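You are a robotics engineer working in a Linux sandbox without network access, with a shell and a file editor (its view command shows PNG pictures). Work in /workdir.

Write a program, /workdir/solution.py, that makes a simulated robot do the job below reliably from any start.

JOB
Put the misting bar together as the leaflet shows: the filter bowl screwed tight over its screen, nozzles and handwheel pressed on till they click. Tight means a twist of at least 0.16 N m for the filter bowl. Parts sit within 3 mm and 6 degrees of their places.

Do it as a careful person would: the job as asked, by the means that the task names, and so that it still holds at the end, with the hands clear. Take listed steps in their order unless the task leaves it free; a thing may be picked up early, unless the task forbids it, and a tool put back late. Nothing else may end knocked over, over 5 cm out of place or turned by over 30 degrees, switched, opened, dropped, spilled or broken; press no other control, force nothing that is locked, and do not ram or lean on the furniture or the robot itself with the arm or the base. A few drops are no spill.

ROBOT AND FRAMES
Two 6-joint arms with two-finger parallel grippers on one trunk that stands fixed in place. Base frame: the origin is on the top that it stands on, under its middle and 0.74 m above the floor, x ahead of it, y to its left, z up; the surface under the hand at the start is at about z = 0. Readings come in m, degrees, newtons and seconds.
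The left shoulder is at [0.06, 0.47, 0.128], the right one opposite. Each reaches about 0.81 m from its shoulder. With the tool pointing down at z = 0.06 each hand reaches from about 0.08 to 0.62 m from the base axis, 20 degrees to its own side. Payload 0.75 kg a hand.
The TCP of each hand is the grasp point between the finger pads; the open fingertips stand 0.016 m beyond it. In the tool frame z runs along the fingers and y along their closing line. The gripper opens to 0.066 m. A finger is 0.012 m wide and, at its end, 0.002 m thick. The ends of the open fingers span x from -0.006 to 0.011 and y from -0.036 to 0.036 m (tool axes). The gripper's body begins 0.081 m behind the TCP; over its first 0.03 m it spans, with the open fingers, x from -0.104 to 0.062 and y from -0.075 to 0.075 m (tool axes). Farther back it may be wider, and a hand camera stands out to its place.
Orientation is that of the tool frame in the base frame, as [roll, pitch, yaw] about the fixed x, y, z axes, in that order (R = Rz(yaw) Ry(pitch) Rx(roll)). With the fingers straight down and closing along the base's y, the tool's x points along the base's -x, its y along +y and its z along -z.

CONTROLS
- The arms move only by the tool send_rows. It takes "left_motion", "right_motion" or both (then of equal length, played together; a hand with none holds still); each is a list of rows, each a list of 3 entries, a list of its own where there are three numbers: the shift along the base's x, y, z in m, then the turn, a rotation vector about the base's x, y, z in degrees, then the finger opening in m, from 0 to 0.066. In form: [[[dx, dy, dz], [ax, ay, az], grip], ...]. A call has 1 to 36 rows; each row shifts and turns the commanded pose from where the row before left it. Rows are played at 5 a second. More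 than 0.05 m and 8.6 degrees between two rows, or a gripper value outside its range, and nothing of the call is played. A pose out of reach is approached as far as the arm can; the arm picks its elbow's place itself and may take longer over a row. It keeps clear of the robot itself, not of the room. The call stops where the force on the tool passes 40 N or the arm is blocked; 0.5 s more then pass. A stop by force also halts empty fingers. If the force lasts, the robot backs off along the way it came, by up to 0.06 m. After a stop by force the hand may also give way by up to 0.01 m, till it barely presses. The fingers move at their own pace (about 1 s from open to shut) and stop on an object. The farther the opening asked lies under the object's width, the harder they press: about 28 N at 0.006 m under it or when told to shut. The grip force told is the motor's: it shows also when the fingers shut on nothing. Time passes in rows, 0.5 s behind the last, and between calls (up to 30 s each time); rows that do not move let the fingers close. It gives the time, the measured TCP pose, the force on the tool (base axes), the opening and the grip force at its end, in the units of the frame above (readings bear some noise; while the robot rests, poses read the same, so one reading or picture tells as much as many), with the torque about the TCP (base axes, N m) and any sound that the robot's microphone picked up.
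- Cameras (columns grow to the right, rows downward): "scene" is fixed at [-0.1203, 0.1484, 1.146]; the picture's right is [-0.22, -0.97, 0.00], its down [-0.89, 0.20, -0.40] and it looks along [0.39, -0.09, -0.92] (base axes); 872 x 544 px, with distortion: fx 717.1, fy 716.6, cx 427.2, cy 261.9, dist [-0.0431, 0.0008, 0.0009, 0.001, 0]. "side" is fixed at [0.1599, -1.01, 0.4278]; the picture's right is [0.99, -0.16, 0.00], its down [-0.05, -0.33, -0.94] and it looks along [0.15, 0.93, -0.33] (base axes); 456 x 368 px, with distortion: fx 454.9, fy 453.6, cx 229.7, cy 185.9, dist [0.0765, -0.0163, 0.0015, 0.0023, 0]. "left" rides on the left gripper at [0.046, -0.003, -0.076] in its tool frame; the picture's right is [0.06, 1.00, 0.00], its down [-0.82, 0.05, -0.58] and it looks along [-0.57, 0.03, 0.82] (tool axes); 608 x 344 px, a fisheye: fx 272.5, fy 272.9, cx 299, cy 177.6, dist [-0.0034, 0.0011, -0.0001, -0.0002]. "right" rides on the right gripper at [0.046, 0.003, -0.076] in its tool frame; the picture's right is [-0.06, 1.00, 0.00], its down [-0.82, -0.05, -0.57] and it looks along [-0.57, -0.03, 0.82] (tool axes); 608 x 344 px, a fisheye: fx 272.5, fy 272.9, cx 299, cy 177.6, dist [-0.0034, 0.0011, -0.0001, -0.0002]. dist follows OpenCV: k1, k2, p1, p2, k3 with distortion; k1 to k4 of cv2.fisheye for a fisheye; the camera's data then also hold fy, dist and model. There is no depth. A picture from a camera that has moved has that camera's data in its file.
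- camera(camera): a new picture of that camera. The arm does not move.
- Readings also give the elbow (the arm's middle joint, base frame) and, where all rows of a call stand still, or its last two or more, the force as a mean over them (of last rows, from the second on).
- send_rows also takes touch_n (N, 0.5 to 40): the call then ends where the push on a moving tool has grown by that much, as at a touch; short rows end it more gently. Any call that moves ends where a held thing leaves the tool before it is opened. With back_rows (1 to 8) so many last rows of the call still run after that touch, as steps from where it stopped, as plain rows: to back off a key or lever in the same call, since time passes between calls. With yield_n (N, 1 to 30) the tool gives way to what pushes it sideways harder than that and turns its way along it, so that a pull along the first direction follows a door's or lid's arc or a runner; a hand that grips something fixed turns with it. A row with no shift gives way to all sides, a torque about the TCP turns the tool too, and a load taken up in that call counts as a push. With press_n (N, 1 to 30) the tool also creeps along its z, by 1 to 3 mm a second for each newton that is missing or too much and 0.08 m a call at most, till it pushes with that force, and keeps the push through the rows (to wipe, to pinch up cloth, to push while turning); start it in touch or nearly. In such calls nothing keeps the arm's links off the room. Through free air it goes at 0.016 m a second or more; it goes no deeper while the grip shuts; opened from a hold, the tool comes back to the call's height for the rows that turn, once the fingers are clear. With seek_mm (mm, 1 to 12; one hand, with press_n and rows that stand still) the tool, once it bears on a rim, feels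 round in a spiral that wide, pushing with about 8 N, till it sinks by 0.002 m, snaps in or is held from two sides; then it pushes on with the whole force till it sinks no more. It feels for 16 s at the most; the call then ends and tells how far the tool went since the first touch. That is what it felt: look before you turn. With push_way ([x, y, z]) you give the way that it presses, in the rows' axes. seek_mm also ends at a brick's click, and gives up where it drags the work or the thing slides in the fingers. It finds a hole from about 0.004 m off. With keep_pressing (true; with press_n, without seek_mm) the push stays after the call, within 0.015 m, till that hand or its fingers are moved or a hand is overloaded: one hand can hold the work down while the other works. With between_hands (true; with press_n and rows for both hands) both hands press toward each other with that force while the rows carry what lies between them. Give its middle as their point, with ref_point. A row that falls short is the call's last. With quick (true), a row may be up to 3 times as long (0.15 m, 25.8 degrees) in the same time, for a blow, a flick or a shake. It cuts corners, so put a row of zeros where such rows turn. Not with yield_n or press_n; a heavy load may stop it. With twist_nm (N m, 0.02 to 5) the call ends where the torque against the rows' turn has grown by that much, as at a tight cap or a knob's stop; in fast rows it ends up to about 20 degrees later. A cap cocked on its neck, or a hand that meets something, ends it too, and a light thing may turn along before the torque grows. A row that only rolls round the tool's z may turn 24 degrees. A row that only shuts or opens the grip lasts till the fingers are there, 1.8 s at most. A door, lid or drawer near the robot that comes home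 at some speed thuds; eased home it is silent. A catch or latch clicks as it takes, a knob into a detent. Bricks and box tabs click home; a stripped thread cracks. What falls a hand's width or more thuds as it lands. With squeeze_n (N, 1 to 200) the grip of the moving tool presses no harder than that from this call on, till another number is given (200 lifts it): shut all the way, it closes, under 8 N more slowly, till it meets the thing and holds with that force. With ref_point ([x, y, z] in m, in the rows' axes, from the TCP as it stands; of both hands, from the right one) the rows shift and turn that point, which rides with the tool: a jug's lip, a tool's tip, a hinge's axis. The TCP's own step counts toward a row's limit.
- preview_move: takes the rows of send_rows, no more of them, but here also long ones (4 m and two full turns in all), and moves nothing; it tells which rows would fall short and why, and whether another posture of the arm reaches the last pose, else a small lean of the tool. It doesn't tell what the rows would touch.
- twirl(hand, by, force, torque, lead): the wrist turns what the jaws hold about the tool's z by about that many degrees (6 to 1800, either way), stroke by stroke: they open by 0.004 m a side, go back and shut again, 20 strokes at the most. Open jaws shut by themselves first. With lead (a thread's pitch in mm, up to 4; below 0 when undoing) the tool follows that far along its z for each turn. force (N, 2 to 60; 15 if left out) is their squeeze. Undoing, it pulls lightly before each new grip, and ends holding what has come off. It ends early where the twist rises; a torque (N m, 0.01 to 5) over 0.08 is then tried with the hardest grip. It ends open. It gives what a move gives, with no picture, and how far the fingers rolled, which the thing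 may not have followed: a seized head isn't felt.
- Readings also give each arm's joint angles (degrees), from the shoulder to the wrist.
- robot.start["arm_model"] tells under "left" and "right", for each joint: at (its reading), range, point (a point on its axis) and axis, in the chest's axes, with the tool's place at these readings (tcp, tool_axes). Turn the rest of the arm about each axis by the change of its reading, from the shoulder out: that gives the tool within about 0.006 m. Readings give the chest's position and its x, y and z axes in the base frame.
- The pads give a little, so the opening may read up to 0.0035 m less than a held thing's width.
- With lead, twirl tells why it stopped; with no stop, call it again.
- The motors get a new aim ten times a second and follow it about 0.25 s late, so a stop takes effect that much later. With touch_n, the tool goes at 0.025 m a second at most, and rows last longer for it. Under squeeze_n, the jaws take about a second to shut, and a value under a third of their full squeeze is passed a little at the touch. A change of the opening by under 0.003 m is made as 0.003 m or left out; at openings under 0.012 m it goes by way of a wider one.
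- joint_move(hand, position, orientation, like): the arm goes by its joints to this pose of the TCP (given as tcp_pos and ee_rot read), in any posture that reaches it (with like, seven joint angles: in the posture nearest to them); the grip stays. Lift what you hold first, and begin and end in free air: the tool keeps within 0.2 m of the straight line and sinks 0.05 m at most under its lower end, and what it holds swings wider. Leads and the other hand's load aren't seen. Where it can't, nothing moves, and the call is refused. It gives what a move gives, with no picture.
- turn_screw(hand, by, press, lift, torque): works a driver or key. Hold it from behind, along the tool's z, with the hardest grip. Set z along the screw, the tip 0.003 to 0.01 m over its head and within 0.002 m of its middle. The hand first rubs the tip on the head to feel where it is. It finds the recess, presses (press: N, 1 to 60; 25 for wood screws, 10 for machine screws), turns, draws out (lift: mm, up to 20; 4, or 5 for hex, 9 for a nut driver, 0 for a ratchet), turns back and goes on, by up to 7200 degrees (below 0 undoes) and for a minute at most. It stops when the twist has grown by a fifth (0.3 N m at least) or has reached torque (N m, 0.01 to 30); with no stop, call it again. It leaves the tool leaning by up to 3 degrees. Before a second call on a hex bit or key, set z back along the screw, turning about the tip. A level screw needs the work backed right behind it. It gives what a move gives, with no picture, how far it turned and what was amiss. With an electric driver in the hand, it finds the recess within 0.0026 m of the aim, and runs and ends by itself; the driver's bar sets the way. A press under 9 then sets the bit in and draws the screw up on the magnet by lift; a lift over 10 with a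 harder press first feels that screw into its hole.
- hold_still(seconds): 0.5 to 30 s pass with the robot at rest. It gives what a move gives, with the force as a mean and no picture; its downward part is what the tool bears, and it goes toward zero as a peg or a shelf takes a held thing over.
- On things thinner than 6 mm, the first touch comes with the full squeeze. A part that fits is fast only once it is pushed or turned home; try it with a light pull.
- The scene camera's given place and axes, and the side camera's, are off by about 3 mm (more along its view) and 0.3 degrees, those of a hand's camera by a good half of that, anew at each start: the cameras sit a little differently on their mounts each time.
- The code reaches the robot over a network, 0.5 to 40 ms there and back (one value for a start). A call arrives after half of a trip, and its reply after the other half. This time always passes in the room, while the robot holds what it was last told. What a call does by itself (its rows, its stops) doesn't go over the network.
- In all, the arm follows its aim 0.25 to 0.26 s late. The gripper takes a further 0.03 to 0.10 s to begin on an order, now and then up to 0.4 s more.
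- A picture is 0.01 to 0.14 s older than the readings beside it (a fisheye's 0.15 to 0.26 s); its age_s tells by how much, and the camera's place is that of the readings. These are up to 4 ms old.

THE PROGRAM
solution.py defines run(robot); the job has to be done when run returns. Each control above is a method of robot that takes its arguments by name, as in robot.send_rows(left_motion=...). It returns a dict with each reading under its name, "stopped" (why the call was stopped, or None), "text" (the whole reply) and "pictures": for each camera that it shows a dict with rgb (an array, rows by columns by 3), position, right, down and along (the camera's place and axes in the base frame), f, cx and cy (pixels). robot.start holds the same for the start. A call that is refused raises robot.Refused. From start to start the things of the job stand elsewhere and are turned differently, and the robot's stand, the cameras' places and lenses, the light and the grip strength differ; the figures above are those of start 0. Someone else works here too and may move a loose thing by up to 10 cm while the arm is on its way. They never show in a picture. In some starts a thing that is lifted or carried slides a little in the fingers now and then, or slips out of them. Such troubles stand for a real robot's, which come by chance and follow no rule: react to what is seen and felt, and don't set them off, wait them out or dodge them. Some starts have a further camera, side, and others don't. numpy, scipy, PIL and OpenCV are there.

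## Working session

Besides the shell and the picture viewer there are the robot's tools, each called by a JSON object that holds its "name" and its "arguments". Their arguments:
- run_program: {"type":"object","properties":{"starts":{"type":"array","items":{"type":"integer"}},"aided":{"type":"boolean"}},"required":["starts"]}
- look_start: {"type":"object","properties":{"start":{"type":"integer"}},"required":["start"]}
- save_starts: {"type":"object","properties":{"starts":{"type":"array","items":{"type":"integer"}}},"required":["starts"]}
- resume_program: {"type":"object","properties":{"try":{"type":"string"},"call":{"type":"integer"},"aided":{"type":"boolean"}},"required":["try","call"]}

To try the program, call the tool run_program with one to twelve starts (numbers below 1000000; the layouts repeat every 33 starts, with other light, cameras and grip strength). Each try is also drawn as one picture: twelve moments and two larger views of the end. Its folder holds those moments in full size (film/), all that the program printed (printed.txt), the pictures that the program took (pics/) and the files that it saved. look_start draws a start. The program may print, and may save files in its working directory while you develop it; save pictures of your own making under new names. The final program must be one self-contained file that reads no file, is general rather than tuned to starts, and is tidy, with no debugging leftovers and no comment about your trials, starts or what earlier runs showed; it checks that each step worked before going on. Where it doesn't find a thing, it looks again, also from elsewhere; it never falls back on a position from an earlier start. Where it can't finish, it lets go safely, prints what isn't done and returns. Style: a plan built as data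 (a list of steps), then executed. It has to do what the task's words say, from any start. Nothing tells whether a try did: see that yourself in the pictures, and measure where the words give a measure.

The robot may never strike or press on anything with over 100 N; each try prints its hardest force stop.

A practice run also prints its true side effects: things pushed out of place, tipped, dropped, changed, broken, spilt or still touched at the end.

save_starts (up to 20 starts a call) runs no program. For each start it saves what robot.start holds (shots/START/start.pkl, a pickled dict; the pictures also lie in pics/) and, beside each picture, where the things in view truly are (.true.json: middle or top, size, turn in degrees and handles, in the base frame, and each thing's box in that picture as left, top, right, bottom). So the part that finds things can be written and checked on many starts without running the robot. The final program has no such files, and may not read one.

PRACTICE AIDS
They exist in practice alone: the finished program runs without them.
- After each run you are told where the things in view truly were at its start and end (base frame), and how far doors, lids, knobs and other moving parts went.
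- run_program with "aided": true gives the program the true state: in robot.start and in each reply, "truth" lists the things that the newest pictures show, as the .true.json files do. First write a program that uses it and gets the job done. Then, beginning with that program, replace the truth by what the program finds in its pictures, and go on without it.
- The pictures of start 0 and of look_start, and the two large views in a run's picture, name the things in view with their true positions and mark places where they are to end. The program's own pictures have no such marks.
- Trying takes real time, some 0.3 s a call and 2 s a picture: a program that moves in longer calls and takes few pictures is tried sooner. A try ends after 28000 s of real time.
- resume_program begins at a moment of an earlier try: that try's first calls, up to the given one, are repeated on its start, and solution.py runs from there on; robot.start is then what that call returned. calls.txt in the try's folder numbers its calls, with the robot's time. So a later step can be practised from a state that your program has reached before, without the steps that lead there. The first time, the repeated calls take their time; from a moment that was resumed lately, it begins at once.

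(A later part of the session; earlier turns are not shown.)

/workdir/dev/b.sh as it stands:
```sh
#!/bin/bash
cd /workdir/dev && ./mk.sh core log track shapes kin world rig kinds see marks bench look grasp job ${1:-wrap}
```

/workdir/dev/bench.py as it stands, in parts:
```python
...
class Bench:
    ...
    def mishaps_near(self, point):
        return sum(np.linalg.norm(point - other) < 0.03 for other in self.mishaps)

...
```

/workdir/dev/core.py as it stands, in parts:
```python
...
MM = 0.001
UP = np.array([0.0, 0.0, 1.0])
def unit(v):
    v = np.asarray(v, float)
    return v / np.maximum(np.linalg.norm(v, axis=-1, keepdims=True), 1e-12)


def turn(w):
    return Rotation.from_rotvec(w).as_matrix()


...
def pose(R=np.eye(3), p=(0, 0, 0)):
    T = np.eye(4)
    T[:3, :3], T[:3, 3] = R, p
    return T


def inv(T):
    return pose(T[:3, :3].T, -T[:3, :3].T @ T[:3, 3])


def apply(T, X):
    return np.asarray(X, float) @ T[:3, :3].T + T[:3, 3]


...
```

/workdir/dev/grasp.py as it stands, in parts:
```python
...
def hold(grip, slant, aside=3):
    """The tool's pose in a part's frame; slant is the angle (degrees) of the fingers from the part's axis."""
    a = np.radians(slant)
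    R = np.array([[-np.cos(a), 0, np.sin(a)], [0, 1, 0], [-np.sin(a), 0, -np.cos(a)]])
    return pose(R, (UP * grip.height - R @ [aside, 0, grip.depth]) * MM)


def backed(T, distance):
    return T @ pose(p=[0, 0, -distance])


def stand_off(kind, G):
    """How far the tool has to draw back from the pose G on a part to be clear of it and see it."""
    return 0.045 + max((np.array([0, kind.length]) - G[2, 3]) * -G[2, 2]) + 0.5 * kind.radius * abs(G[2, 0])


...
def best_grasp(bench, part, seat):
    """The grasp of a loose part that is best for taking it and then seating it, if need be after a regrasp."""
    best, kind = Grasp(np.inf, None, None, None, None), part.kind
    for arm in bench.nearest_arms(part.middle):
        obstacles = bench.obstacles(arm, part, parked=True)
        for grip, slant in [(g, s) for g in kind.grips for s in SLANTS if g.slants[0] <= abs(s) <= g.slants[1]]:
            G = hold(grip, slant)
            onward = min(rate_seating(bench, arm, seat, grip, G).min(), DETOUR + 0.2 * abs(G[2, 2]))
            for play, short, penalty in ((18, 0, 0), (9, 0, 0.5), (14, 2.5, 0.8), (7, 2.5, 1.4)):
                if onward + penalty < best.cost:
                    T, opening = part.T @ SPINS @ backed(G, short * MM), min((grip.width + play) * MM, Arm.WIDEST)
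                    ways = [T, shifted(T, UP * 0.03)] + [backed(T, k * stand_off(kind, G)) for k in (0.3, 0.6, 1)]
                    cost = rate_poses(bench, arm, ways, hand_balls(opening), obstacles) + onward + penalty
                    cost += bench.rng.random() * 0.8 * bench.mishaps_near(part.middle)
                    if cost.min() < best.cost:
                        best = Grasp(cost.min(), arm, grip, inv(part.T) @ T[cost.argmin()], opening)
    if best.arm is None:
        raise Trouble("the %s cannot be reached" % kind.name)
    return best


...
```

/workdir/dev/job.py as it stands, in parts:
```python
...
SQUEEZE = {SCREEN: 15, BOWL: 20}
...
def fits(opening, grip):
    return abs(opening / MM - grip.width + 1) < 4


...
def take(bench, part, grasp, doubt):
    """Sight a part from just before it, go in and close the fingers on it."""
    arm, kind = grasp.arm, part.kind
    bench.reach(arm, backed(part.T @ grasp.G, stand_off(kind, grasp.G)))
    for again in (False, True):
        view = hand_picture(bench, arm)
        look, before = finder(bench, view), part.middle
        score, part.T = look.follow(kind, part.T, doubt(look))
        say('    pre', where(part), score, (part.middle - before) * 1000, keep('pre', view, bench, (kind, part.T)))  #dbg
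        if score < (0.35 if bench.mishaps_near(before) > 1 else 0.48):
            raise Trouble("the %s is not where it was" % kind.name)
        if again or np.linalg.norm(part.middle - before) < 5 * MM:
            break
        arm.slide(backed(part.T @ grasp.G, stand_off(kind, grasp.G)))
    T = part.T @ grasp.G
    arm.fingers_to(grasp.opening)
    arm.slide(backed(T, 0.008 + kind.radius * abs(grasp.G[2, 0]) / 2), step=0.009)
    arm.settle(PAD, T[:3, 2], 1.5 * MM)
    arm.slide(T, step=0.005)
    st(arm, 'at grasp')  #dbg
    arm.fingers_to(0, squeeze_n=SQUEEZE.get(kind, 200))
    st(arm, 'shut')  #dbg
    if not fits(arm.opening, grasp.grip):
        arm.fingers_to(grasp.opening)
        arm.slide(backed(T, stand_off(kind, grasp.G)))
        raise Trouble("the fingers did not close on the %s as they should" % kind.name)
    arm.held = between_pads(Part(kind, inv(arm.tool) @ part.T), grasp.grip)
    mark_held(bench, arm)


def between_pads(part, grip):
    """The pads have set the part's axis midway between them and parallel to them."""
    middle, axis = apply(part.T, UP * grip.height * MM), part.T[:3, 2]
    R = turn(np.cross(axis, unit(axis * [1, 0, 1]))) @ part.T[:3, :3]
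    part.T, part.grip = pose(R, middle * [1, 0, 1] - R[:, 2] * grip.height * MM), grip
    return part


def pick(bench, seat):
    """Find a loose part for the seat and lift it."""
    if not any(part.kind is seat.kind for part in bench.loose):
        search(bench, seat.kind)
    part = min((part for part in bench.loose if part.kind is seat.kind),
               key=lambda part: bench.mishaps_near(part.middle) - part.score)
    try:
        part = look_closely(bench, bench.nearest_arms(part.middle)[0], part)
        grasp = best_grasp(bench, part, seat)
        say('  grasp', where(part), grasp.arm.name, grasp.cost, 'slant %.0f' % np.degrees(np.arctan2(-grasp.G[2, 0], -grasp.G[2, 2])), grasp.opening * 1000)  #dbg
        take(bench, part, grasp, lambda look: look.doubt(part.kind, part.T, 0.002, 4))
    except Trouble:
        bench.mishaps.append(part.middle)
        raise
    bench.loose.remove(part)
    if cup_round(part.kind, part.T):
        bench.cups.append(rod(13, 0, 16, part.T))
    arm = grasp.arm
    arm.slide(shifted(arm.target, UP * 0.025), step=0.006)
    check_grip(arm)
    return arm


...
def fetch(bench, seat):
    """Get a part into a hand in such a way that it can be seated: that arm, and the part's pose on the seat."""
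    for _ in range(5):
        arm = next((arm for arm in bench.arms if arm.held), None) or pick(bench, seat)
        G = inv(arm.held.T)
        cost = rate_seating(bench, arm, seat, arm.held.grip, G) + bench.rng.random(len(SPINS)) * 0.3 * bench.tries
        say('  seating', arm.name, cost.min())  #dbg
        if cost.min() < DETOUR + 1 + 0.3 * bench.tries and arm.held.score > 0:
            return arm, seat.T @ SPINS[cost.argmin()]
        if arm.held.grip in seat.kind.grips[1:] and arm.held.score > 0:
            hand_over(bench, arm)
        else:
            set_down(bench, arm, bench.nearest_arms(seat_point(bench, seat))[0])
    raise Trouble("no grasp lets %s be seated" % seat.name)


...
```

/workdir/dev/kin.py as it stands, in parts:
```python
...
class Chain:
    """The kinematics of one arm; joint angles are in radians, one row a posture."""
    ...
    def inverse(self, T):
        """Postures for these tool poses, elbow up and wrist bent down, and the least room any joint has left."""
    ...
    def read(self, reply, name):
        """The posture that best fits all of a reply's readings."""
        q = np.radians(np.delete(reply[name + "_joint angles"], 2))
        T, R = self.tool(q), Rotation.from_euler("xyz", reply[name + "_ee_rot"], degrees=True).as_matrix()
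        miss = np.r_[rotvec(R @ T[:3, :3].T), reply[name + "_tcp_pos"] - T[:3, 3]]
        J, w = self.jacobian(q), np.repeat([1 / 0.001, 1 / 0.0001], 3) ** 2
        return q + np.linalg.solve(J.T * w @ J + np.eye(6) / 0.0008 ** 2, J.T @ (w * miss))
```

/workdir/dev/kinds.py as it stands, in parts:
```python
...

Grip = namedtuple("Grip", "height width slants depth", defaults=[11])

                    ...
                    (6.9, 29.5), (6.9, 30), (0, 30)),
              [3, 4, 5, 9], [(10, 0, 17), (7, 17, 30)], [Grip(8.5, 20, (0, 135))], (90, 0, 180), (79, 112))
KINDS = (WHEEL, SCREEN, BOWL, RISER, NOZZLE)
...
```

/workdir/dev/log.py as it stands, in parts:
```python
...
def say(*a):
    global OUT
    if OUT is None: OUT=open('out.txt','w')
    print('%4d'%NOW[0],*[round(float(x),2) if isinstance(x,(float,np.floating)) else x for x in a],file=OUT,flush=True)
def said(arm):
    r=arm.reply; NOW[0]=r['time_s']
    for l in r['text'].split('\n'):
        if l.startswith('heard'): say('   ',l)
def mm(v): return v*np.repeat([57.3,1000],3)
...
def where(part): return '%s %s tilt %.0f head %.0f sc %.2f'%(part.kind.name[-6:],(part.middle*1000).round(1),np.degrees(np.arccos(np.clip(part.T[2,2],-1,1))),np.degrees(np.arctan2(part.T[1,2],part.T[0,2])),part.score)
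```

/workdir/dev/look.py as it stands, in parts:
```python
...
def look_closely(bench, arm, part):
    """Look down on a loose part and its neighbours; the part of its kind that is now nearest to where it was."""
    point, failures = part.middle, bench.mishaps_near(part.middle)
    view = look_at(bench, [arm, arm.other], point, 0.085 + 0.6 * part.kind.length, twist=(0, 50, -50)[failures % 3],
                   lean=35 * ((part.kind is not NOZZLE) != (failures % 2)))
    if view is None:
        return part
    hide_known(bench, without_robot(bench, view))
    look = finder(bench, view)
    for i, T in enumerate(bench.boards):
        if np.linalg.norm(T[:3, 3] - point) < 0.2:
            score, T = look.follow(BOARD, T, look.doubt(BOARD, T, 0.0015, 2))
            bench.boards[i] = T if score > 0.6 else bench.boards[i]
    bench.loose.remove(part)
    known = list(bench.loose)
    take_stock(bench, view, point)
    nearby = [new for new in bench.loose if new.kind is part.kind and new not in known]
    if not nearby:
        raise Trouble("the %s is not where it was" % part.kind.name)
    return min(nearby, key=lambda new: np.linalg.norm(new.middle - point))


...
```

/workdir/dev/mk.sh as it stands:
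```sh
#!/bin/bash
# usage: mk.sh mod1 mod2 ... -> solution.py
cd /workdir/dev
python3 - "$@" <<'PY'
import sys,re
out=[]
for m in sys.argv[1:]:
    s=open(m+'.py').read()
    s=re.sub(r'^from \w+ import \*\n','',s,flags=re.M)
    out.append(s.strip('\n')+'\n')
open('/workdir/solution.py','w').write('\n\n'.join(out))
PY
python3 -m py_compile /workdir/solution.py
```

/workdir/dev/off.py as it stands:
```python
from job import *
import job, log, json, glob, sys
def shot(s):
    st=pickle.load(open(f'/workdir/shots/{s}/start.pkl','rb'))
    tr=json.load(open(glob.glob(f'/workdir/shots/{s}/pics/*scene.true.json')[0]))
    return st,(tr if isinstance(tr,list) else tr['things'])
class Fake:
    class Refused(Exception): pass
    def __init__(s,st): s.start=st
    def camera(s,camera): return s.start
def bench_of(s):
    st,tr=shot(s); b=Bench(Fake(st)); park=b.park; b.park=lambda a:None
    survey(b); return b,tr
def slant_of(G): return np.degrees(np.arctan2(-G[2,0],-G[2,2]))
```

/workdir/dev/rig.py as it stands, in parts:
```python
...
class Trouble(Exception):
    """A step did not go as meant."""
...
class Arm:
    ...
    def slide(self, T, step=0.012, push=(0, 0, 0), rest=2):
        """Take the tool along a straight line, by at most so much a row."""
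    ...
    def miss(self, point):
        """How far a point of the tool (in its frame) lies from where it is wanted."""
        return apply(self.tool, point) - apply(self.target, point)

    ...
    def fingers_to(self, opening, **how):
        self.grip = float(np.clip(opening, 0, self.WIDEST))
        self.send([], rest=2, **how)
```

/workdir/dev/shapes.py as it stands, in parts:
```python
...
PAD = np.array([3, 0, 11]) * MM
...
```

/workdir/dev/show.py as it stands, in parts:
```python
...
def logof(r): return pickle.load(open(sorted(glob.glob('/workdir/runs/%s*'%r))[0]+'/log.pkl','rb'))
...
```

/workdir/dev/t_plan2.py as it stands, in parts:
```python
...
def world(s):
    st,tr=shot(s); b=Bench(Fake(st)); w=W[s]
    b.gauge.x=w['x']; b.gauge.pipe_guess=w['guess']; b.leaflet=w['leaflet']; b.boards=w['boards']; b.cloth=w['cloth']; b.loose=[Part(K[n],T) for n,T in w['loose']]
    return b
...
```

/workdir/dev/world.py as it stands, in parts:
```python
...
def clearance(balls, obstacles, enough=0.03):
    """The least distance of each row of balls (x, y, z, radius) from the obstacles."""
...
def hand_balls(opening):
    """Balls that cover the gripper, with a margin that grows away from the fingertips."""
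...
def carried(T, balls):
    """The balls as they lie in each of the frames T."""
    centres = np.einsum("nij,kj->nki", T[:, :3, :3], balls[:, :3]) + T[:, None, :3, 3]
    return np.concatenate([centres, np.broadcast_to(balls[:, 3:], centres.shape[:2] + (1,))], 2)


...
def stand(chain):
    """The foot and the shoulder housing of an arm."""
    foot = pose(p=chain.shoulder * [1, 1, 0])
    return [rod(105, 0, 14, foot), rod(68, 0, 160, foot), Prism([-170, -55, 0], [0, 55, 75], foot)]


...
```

View /workdir/dev/a.png

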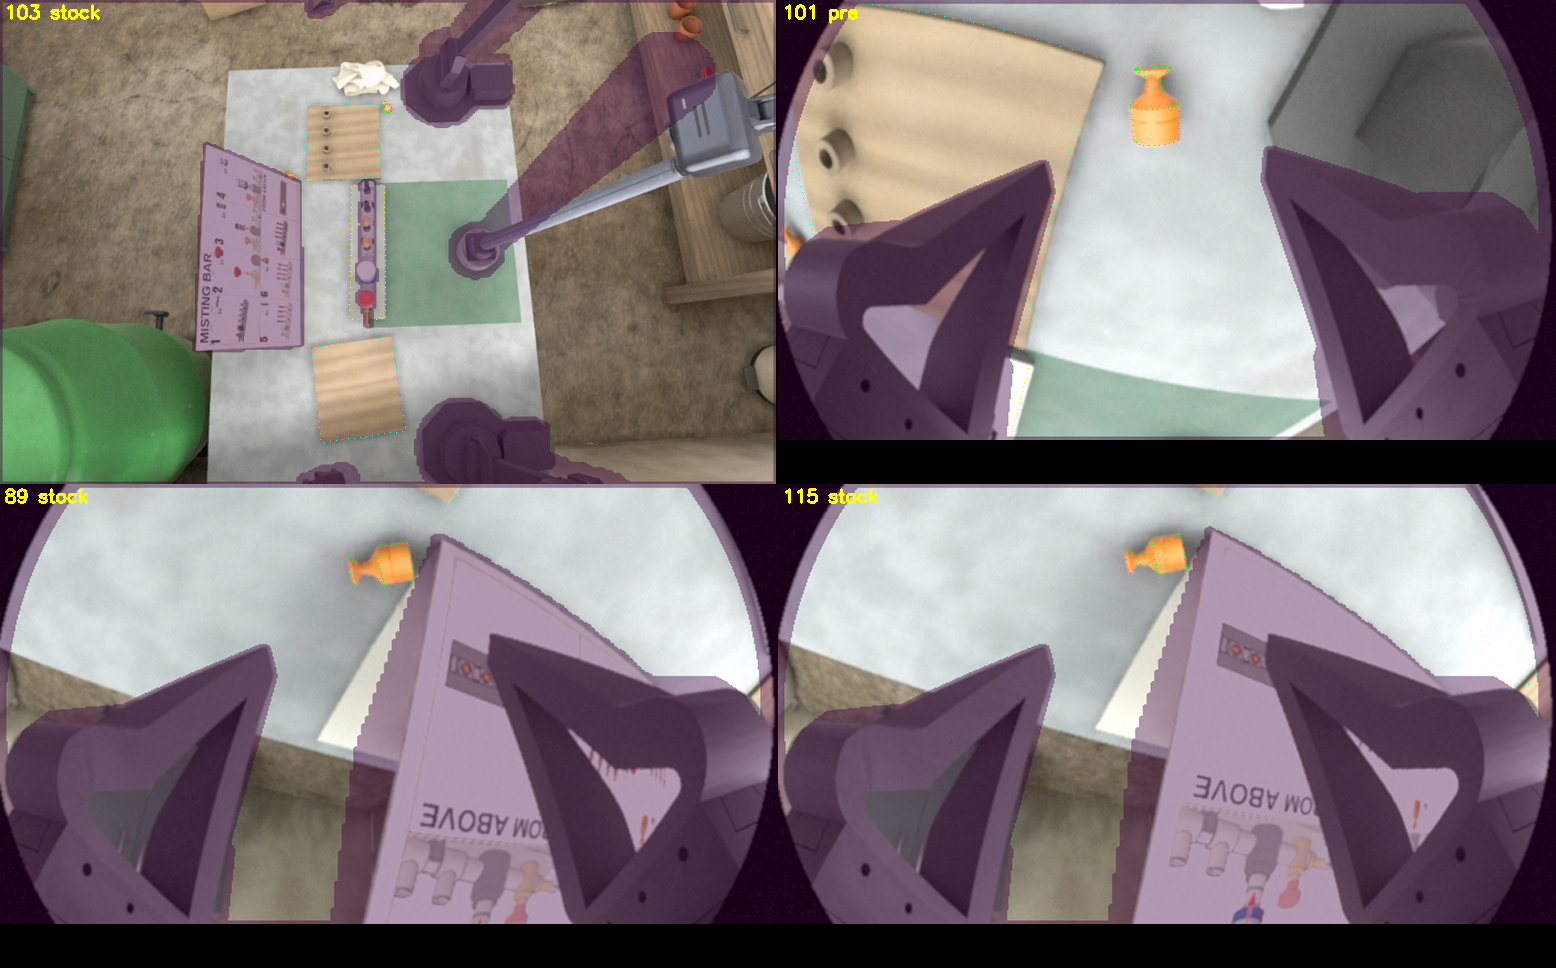

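```bash
cd /workdir/dev && ls ../runs/021_start34 | head; grep -n " 75[5-9]\.\| 76[01]\." ../runs/021_start34/calls.txt | cut -c1-400 | head; export OMP_NUM_THREADS=1; cat > q.py <<'EOF'
from show import *
from off import shot
st,_=shot(1); ch=Chain(st,'right'); L=logof('021_start34'); d=L[101]
tool=d['cam']@inv(d['mount']); print(tool, np.degrees(ch.limits).T)
for k in (0,.02,.036,.05):
    T=tool@pose(p=[0,0,k]); Q,s=ch.inverse(T); print(k,T[:3,3],np.degrees(Q[0]),s, clearance(carried(T[None],hand_balls(.038)),stand(ch),.1))
EOF
python3 q.py
```

```text
calls.txt
film
film.png
log.pkl
out.txt
pics
printed.txt
solution.py
402:402 755.3 s send_rows
403:403 755.3 s camera
404:404 756.9 s send_rows
405:405 758.8 s send_rows
406:406 759.7 s send_rows
407:407 761.0 s send_rows
[[ 0.45 -0.89 -0.02  0.21]
 [-0.89 -0.45  0.03 -0.41]
 [-0.03  0.   -1.    0.07]
 [ 0.    0.    0.    1.  ]] [[-175. -104.    2. -175. -105. -175.]
 [ 175.   70.  178.  175.  126.  175.]]
0 [ 0.21 -0.41  0.07] [ 20.59 -31.28 149.49   1.96  62.11 -96.84] [0.5] [0.01]
0.02 [ 0.21 -0.41  0.05] [ 20.81 -28.34 152.11   2.08  56.53 -96.85] [0.45] [0.01]
0.036 [ 0.21 -0.41  0.04] [ 20.98 -25.5  154.03   2.21  51.77 -96.89] [0.42] [0.01]
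0.05 [ 0.21 -0.41  0.02] [ 21.13 -22.63 155.55   2.36  47.39 -96.97] [0.39] [0.01]
```

```bash
cd /workdir/dev && cat > ed.py <<'EOF'
def sub(f,a,b,n=1):
    s=open(f).read(); assert s.count(a)==n,(f,a,s.count(a)); open(f,'w').write(s.replace(a,b))
def swap(f,a,b,new):
    s=open(f).read(); i=s.index(a); j=len(s) if b is None else s.index(b,i); open(f,'w').write(s[:i]+new+s[j:])
EOF
python3 - <<'EOF'
from ed import *
sub('kinds.py','Grip = namedtuple("Grip", "height width slants depth", defaults=[11])','Grip = namedtuple("Grip", "height width slants depth by_ends", defaults=[11, False])')
sub('kinds.py',"[Grip(8.5, 20, (0, 135))], (90, 0, 180), (79, 112))","[Grip(8.5, 20, (0, 135)), Grip(15, 30, (90, 90), by_ends=True)],\n              (90, 0, 180), (79, 112))")
sub('grasp.py','''    return pose(R, (UP * grip.height''','''    if grip.by_ends:
        R = R @ turn(UP * np.pi / 2)
    return pose(R, (UP * grip.height''')
sub('grasp.py',"DETOUR + 0.2 * abs(G[2, 2]))","DETOUR + 0.2 * abs(G[2, 2])) + 1.5 * grip.by_ends")
sub('grasp.py','''                    cost += bench.rng.random() * 0.8 * bench.mishaps_near(part.middle)
''','''                    for failed in bench.mishaps_near(part.middle):
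                        cost += 2.5 * np.exp(3 * ((T[:, :3, :3] * failed[:3, :3]).sum((1, 2)) - 3))
''')
sub('bench.py',"        return sum(np.linalg.norm(point - other) < 0.03 for other in self.mishaps)","        \"\"\"The tool's poses of grasps that failed near a point.\"\"\"\n        return [T for T in self.mishaps if np.linalg.norm(point - T[:3, 3]) < 0.03]")
sub('look.py',"part.middle, bench.mishaps_near(part.middle)","part.middle, len(bench.mishaps_near(part.middle))")
sub('job.py',"0.35 if bench.mishaps_near(before) > 1 else","0.35 if len(bench.mishaps_near(before)) > 1 else")
sub('job.py',"key=lambda part: bench.mishaps_near(part.middle) - part.score)\n","key=lambda part: len(bench.mishaps_near(part.middle)) - part.score)\n    grasp = None\n")
sub('job.py',"        bench.mishaps.append(part.middle)\n","        bench.mishaps.append(pose((part.T @ grasp.G)[:3, :3] if grasp else np.eye(3), part.middle))\n")
swap('job.py',"    arm.fingers_to(0, squeeze_n=SQUEEZE","    arm.held = between_pads",'''    if np.linalg.norm(arm.miss(PAD)) < 6 * MM:
        arm.fingers_to(0, squeeze_n=SQUEEZE.get(kind, 200))
    st(arm, 'shut')  #dbg
    if arm.grip or not fits(arm.opening, grasp.grip):
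        arm.fingers_to(grasp.opening)
        arm.slide(backed(T, stand_off(kind, grasp.G)))
        raise Trouble("the fingers did not get round the %s as they should" % kind.name)
''')
sub('job.py','''    """The pads have set the part's axis midway between them and parallel to them."""
    middle, axis = apply(part.T, UP * grip.height * MM), part.T[:3, 2]
    R = turn(np.cross(axis, unit(axis * [1, 0, 1]))) @ part.T[:3, :3]
''','''    """The pads have set the part midway between them, and its axis parallel or square to them."""
    middle, axis = apply(part.T, UP * grip.height * MM), part.T[:3, 2]
    R = turn(np.cross(axis, unit(axis * ([0, 1, 0] if grip.by_ends else [1, 0, 1])))) @ part.T[:3, :3]
''')
sub('job.py',"        if arm.held.grip in seat.kind.grips[1:] and arm.held.score > 0:\n","        if min(arm.held.grip.slants) > 135 and arm.held.score > 0:\n")
sub('log.py',"        if l.startswith('heard'): say('   ',l)","        if l.startswith('heard') or 'short' in l or 'clear' in l: say('   ',l[:250])")
EOF
cat t_plan2.py; export OMP_NUM_THREADS=1 OPENBLAS_NUM_THREADS=1; (python3 t_plan.py w0.pkl $(seq 0 16) > o0.txt 2>&1 &  python3 t_plan.py w1.pkl $(seq 17 32) > o1.txt 2>&1; wait); cat o0.txt o1.txt | cut -c1-170
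```

```text
from off import *
W={**pickle.load(open('w0.pkl','rb')),**pickle.load(open('w1.pkl','rb'))}
K={k.name:k for k in KINDS}
def world(s):
    st,tr=shot(s); b=Bench(Fake(st)); w=W[s]
    b.gauge.x=w['x']; b.gauge.pipe_guess=w['guess']; b.leaflet=w['leaflet']; b.boards=w['boards']; b.cloth=w['cloth']; b.loose=[Part(K[n],T) for n,T in w['loose']]
    return b
if __name__=='__main__':
  for s in map(int,sys.argv[1:]):
    if s not in W: continue
    b=world(s); line='%2d'%s; t0=time.time()
    for seat in [WHEEL_SEAT,SCREEN_SEAT,THREAD]+RISER_SEATS+NOZZLE_SEATS:
        P=[p for p in b.loose if p.kind is seat.kind]
        if P:
            p=P[0]
            try:
                g=best_grasp(b,p,seat); c=rate_seating(b,g.arm,seat,g.grip,g.G).min()
                line+=' %s%s%d:%.1f%s'%(seat.kind.name.split()[-1][0],g.arm.name[0].upper(),round(slant_of(g.G)),g.cost-min(c,DETOUR),'+%.1f'%c if c<DETOUR else '+DET')
            except Trouble: line+=' %s:NONE%s'%(seat.kind.name.split()[-1][0],p.middle.round(2))
            b.loose.remove(p)
            if cup_round(p.kind,p.T): b.cups.append(rod(13,0,16,p.T))
        b.fitted[seat]=Part(seat.kind,seat.T)
    print(line,'%.0fs'%(time.time()-t0),flush=True)
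 0 leaf 1 boards 2 cloth 18 | wheel 1/1 creen 1/1  bowl 1/1 riser 4/4 ozzle 1/4 8s
 1 leaf 1 boards 2 cloth 6 | wheel 1/1 creen 1/1  bowl 1/1 riser 4/4 ozzle 3/4 10s
 2 leaf 1 boards 2 cloth 11 | wheel 1/1 creen 1/1  bowl 1/1 riser 4/4 ozzle 4/4 9s
 3 leaf 1 boards 2 cloth 5 | wheel 1/1 creen 1/1  bowl 1/1 riser 4/4 ozzle 4/4 10s
 4 leaf 1 boards 2 cloth 124 | wheel 1/1 creen 1/1  bowl 1/1 riser 4/4 ozzle 4/4 12s
 5 leaf 1 boards 2 cloth 35 | wheel 1/1 creen 0/1  bowl 1/1 riser 4/4 ozzle 4/4 10s
6 ^^^^^^^^^^^^^^^^^^^
  File "/workdir/dev/bench.py", line 97, in travel
    arm.regain_aim()
    ~~~~~~~~~~~~~~^^
  File "/workdir/dev/rig.py", line 124, in regain_aim
    self.note(self.robot.joint_move(
              ^^^^^^^^^^^^^^^^^^^^^
AttributeError: 'Fake' object has no attribute 'joint_move'

 7 leaf 1 boards 2 cloth 35 | wheel 1/1 creen 1/1  bowl 1/1 riser 4/4 ozzle 4/4 13s
8 ^^^^^^^^^^^^^^^^^^^
  File "/workdir/dev/bench.py", line 97, in travel
    arm.regain_aim()
    ~~~~~~~~~~~~~~^^
  File "/workdir/dev/rig.py", line 124, in regain_aim
    self.note(self.robot.joint_move(
              ^^^^^^^^^^^^^^^^^^^^^
AttributeError: 'Fake' object has no attribute 'joint_move'

 9 leaf 1 boards 2 cloth 0 | wheel 1/1 creen 1/1  bowl 0/1 BAD[([0.39, 0.37, 0.04], np.float64(0.77))] riser 4/4 ozzle 2/4 BAD[([0.51, -0.42, 0.01], np.float64(0.71)), ([
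10 leaf 1 boards 2 cloth 13 | wheel 1/1 creen 1/1  bowl 1/1 riser 0/4 ozzle 3/4 7s
11 leaf 1 boards 2 cloth 25 | wheel 1/1 creen 1/1  bowl 1/1 riser 4/4 ozzle 4/4 8s
12 leaf 1 boards 2 cloth 20 | wheel 1/1 creen 1/1  bowl 1/1 riser 4/4 ozzle 4/4 11s
13 leaf 1 boards 2 cloth 0 | wheel 0/1 creen 0/1  bowl 0/1 riser 4/4 ozzle 4/4 12s
14 leaf 1 boards 2 cloth 73 | wheel 1/1 creen 1/1  bowl 1/1 riser 4/4 ozzle 4/4 13s
15 leaf 1 boards 2 cloth 31 | wheel 1/1 creen 1/1  bowl 1/1 riser 4/4 ozzle 3/4 13s
16 ^^^^^^^^^^^^^^^^^^^
  File "/workdir/dev/bench.py", line 97, in travel
    arm.regain_aim()
    ~~~~~~~~~~~~~~^^
  File "/workdir/dev/rig.py", line 124, in regain_aim
    self.note(self.robot.joint_move(
              ^^^^^^^^^^^^^^^^^^^^^
AttributeError: 'Fake' object has no attribute 'joint_move'

17 leaf 1 boards 2 cloth 8 | wheel 1/1 creen 1/1  bowl 1/1 riser 3/4 ozzle 4/4 9s
18 leaf 1 boards 2 cloth 0 | wheel 1/1 creen 1/1  bowl 1/1 riser 3/4 ozzle 4/4 14s
19 leaf 1 boards 2 cloth 21 | wheel 1/1 creen 1/1  bowl 1/1 riser 4/4 ozzle 4/4 10s
20 leaf 1 boards 2 cloth 77 | wheel 1/1 creen 1/1  bowl 1/1 riser 3/4 ozzle 4/4 8s
21 leaf 1 boards 2 cloth 120 | wheel 1/1 creen 1/1  bowl 1/1 riser 4/4 ozzle 4/4 10s
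22 leaf 1 boards 2 cloth 20 | wheel 1/1 creen 1/1  bowl 1/1 riser 4/4 ozzle 4/4 9s
23 ^^^^^^^^^^^^^^^^^^^
  File "/workdir/dev/bench.py", line 97, in travel
    arm.regain_aim()
    ~~~~~~~~~~~~~~^^
  File "/workdir/dev/rig.py", line 124, in regain_aim
    self.note(self.robot.joint_move(
              ^^^^^^^^^^^^^^^^^^^^^
AttributeError: 'Fake' object has no attribute 'joint_move'

24 leaf 1 boards 2 cloth 0 | wheel 1/1 creen 0/1  bowl 1/1 riser 4/4 ozzle 4/4 14s
25 leaf 1 boards 2 cloth 26 | wheel 1/1 creen 1/1  bowl 1/1 riser 4/4 ozzle 3/4 12s
26 leaf 1 boards 2 cloth 88 | wheel 1/1 creen 1/1  bowl 1/1 riser 4/4 ozzle 3/4 12s
27 leaf 1 boards 2 cloth 77 | wheel 1/1 creen 1/1  bowl 1/1 riser 3/4 ozzle 3/4 11s
28 leaf 1 boards 2 cloth 25 | wheel 1/1 creen 0/1  bowl 0/1 riser 4/4 ozzle 2/4 12s
29 leaf 1 boards 2 cloth 89 | wheel 1/1 creen 1/1  bowl 1/1 riser 4/4 ozzle 4/4 12s
30 leaf 1 boards 2 cloth 13 | wheel 1/1 creen 1/1  bowl 1/1 riser 4/4 ozzle 4/4 10s
31 leaf 1 boards 2 cloth 10 | wheel 1/1 creen 1/1  bowl 1/1 riser 3/4 ozzle 4/4 8s
32 leaf 1 boards 2 cloth 47 | wheel 1/1 creen 1/1  bowl 1/1 riser 4/4 ozzle 4/4 12s
```

```bash
cd /workdir/dev && export OMP_NUM_THREADS=1 OPENBLAS_NUM_THREADS=1; sed -i "s/round(slant_of(g.G)),g.cost/round(slant_of(g.G)) if not g.grip.by_ends else 999,g.cost/" t_plan2.py; cat > q.py <<'EOF'
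from t_plan2 import *
b=world(9); _,tr=shot(9)
for t in tr: print(t['name'],t.get('centre'))
for p in b.loose: print(where(p))
EOF
python3 q.py | grep -i "bowl\|nozzle\|ozzle"; (python3 t_plan2.py $(seq 0 16) > p0.txt 2>&1 &  python3 t_plan2.py $(seq 17 32) > p1.txt 2>&1; wait); cat p0.txt p1.txt | sed -E 's/ r[RL][-0-9]+:0\.[0-9]\+0\.[0-9]//g' | cut -c1-200
```

```text
orange mist nozzle [0.5, -0.43, 0.01]
orange mist nozzle [0.245, -0.213, 0.018]
orange mist nozzle [0.425, -0.378, 0.018]
orange mist nozzle [0.144, -0.238, 0.01]
filter bowl [0.38, 0.36, 0.04]
r bowl [387.6 373.1  39.5] tilt 0 head -141 sc 1.00
nozzle [ 151.1 -225.6    9.9] tilt 90 head -61 sc 1.00
nozzle [ 509.  -416.9    9.9] tilt 90 head 111 sc 1.00
nozzle [ 430.1 -364.7   20.6] tilt 70 head 163 sc 1.00
nozzle [ 252.1 -199.4   18.1] tilt 75 head -51 sc 1.00
 0 hL0:0.1+0.2 sL0:0.1+0.1 bL0:0.1+0.3 nR75:0.3+2.1 2s
 1 hL0:0.1+0.2 sL0:0.1+0.1 bL0:0.1+0.3 nR-75:1.9+1.7 nR-90:0.7+1.9 nR-90:0.1+1.8 2s
 2 hL0:0.1+0.2 sL0:0.1+0.1 bL0:0.1+0.3 nR-75:0.3+1.5 nR-30:0.7+0.8 nR110:0.1+2.8 nR-75:0.5+1.4 3s
 3 hL0:0.1+0.2 sL0:0.1+0.1 bL0:0.1+0.3 nR999:1.7+DET nR-45:0.6+1.0 nR-45:0.6+1.0 nR-60:0.2+1.2 3s
 4 hL0:0.1+0.2 sL0:0.1+0.1 bL0:0.1+0.3 nR90:0.1+2.5 nR-90:1.4+1.9 nR60:0.1+1.7 nR-90:0.3+1.8 3s
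 5 hL0:0.6+0.2 bL0:0.1+0.3 nR-45:0.7+1.1 nR-75:0.3+1.6 nR130:0.8+DET nR-90:1.1+1.8 3s
 7 hL0:0.1+0.2 sL0:0.1+0.1 bL0:0.1+0.3 nR999:1.7+DET nR-45:0.5+1.0 nR-60:0.2+1.2 nR-75:0.6+1.4 3s
 9 hL0:0.1+0.2 sL0:0.1+0.1 bL0:0.1+0.3 nR-45:0.6+1.3 nR-60:0.3+1.3 nR-60:0.3+1.2 nR-30:0.4+0.8 3s
10 hL0:0.1+0.2 sL0:0.1+0.1 bL0:0.1+0.3 nR-60:0.2+1.3 nL-45:0.8+1.0 nR-90:0.2+1.8 2s
11 hL0:0.1+0.2 sL0:0.1+0.1 bL0:0.1+0.3 nR0:0.1+0.7 nR-45:0.3+1.0 nR-75:0.6+1.5 nR-90:1.2+1.8 3s
12 hL-30:0.2+0.4 sL0:0.1+0.1 bL0:0.1+0.3 nR-75:0.4+1.5 nR-45:0.4+1.0 nR-75:2.0+1.4 nR60:0.1+1.6 3s
13 nR-60:0.6+1.4 nR-60:0.8+1.2 nR-45:0.6+1.0 nR75:0.6+1.9 2s
14 hL0:0.1+0.2 sL0:0.1+0.1 bL0:0.1+0.3 nR-60:0.3+1.3 nR-45:0.5+1.0 nR-45:0.4+1.0 nR-75:0.8+1.5 3s
15 hL-15:0.1+0.2 sL0:0.1+0.1 bL0:0.1+0.3 nL-45:0.2+1.0 nR-75:0.3+1.5 nR60:0.1+1.7 2s
17 hL0:0.1+0.2 sL0:0.1+0.1 bL0:0.1+0.3 nR75:0.2+2.1 nR-45:0.4+1.0 nR75:0.1+1.9 nR-60:0.4+1.2 3s
18 hL0:0.1+0.2 sL0:0.1+0.1 bL0:0.1+0.3 nR-90:0.2+2.0 nR-45:0.4+1.0 nR-75:1.2+1.5 nR-60:0.3+1.2 2s
19 hL0:0.1+0.2 sL0:0.1+0.1 bL0:0.1+0.3 nR999:1.7+DET nR-60:0.3+1.2 nL-45:0.3+1.1 nR-45:3.0+1.0 3s
20 hL0:0.1+0.2 sL0:0.1+0.1 bL0:0.1+0.3 nR-60:0.3+1.2 nR-45:4.6+1.0 nR-45:0.6+1.0 nR-45:2.7+1.0 3s
21 hL0:0.1+0.3 sL0:0.1+0.1 bL0:0.1+0.3 nR-60:0.4+2.0 nR-75:0.5+1.6 nR-75:0.5+1.6 nR-60:0.4+1.2 3s
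22 hL0:0.1+0.2 sL0:0.1+0.1 bL0:0.1+0.3 nR-75:0.2+1.6 nR-60:0.3+1.3 nR-75:0.1+1.5 nR-60:0.4+1.2 3s
24 hL0:0.1+0.2 bL0:0.1+0.3 nR-45:0.3+1.0 nR75:1.2+1.9 nR-75:0.5+1.4 nR-60:0.4+1.2 2s
25 hL-15:0.1+0.2 sL0:0.1+0.1 bL0:0.1+0.3 nR-45:0.5+1.0 nR-75:0.2+1.5 nR-90:1.2+1.8 2s
26 hL-15:0.1+0.2 sL0:0.1+0.1 bL0:0.1+0.3 nR90:0.1+DET nR-60:0.4+1.3 nR-90:0.1+1.9 3s
27 hL0:0.1+0.2 sL0:0.1+0.1 bL0:0.1+0.3 nR-60:0.2+1.3 nR-90:1.7+1.8 nR-45:0.5+1.0 2s
28 hL0:0.1+0.2 nR-45:0.4+1.0 nR-90:0.1+1.9 2s
29 hL0:0.4+0.2 sL0:0.1+0.1 bL0:0.1+0.3 nR-60:0.3+1.2 nR-45:0.3+1.0 nR-75:0.3+1.5 nR90:1.1+2.2 3s
30 hL0:0.1+0.2 sL0:0.1+0.1 bL0:0.1+0.3 nR-90:0.3+1.9 nR-90:0.2+1.8 nR-45:0.5+1.0 nR-30:1.3+0.8 3s
31 hL0:0.1+0.2 sL0:0.1+0.1 bL-15:0.3+0.4 nR-45:0.5+1.1 nR-75:0.2+1.5 nR-75:0.2+1.5 nR-45:1.4+1.0 3s
32 hL0:0.1+0.2 sL0:0.1+0.1 bL0:0.1+0.3 nR60:1.6+1.7 nR-90:2.0+1.8 nR-60:0.4+1.2 nR-15:2.0+0.7 3s
```

```bash
cd /workdir/dev && ./b.sh
```

```text
(no output)
```

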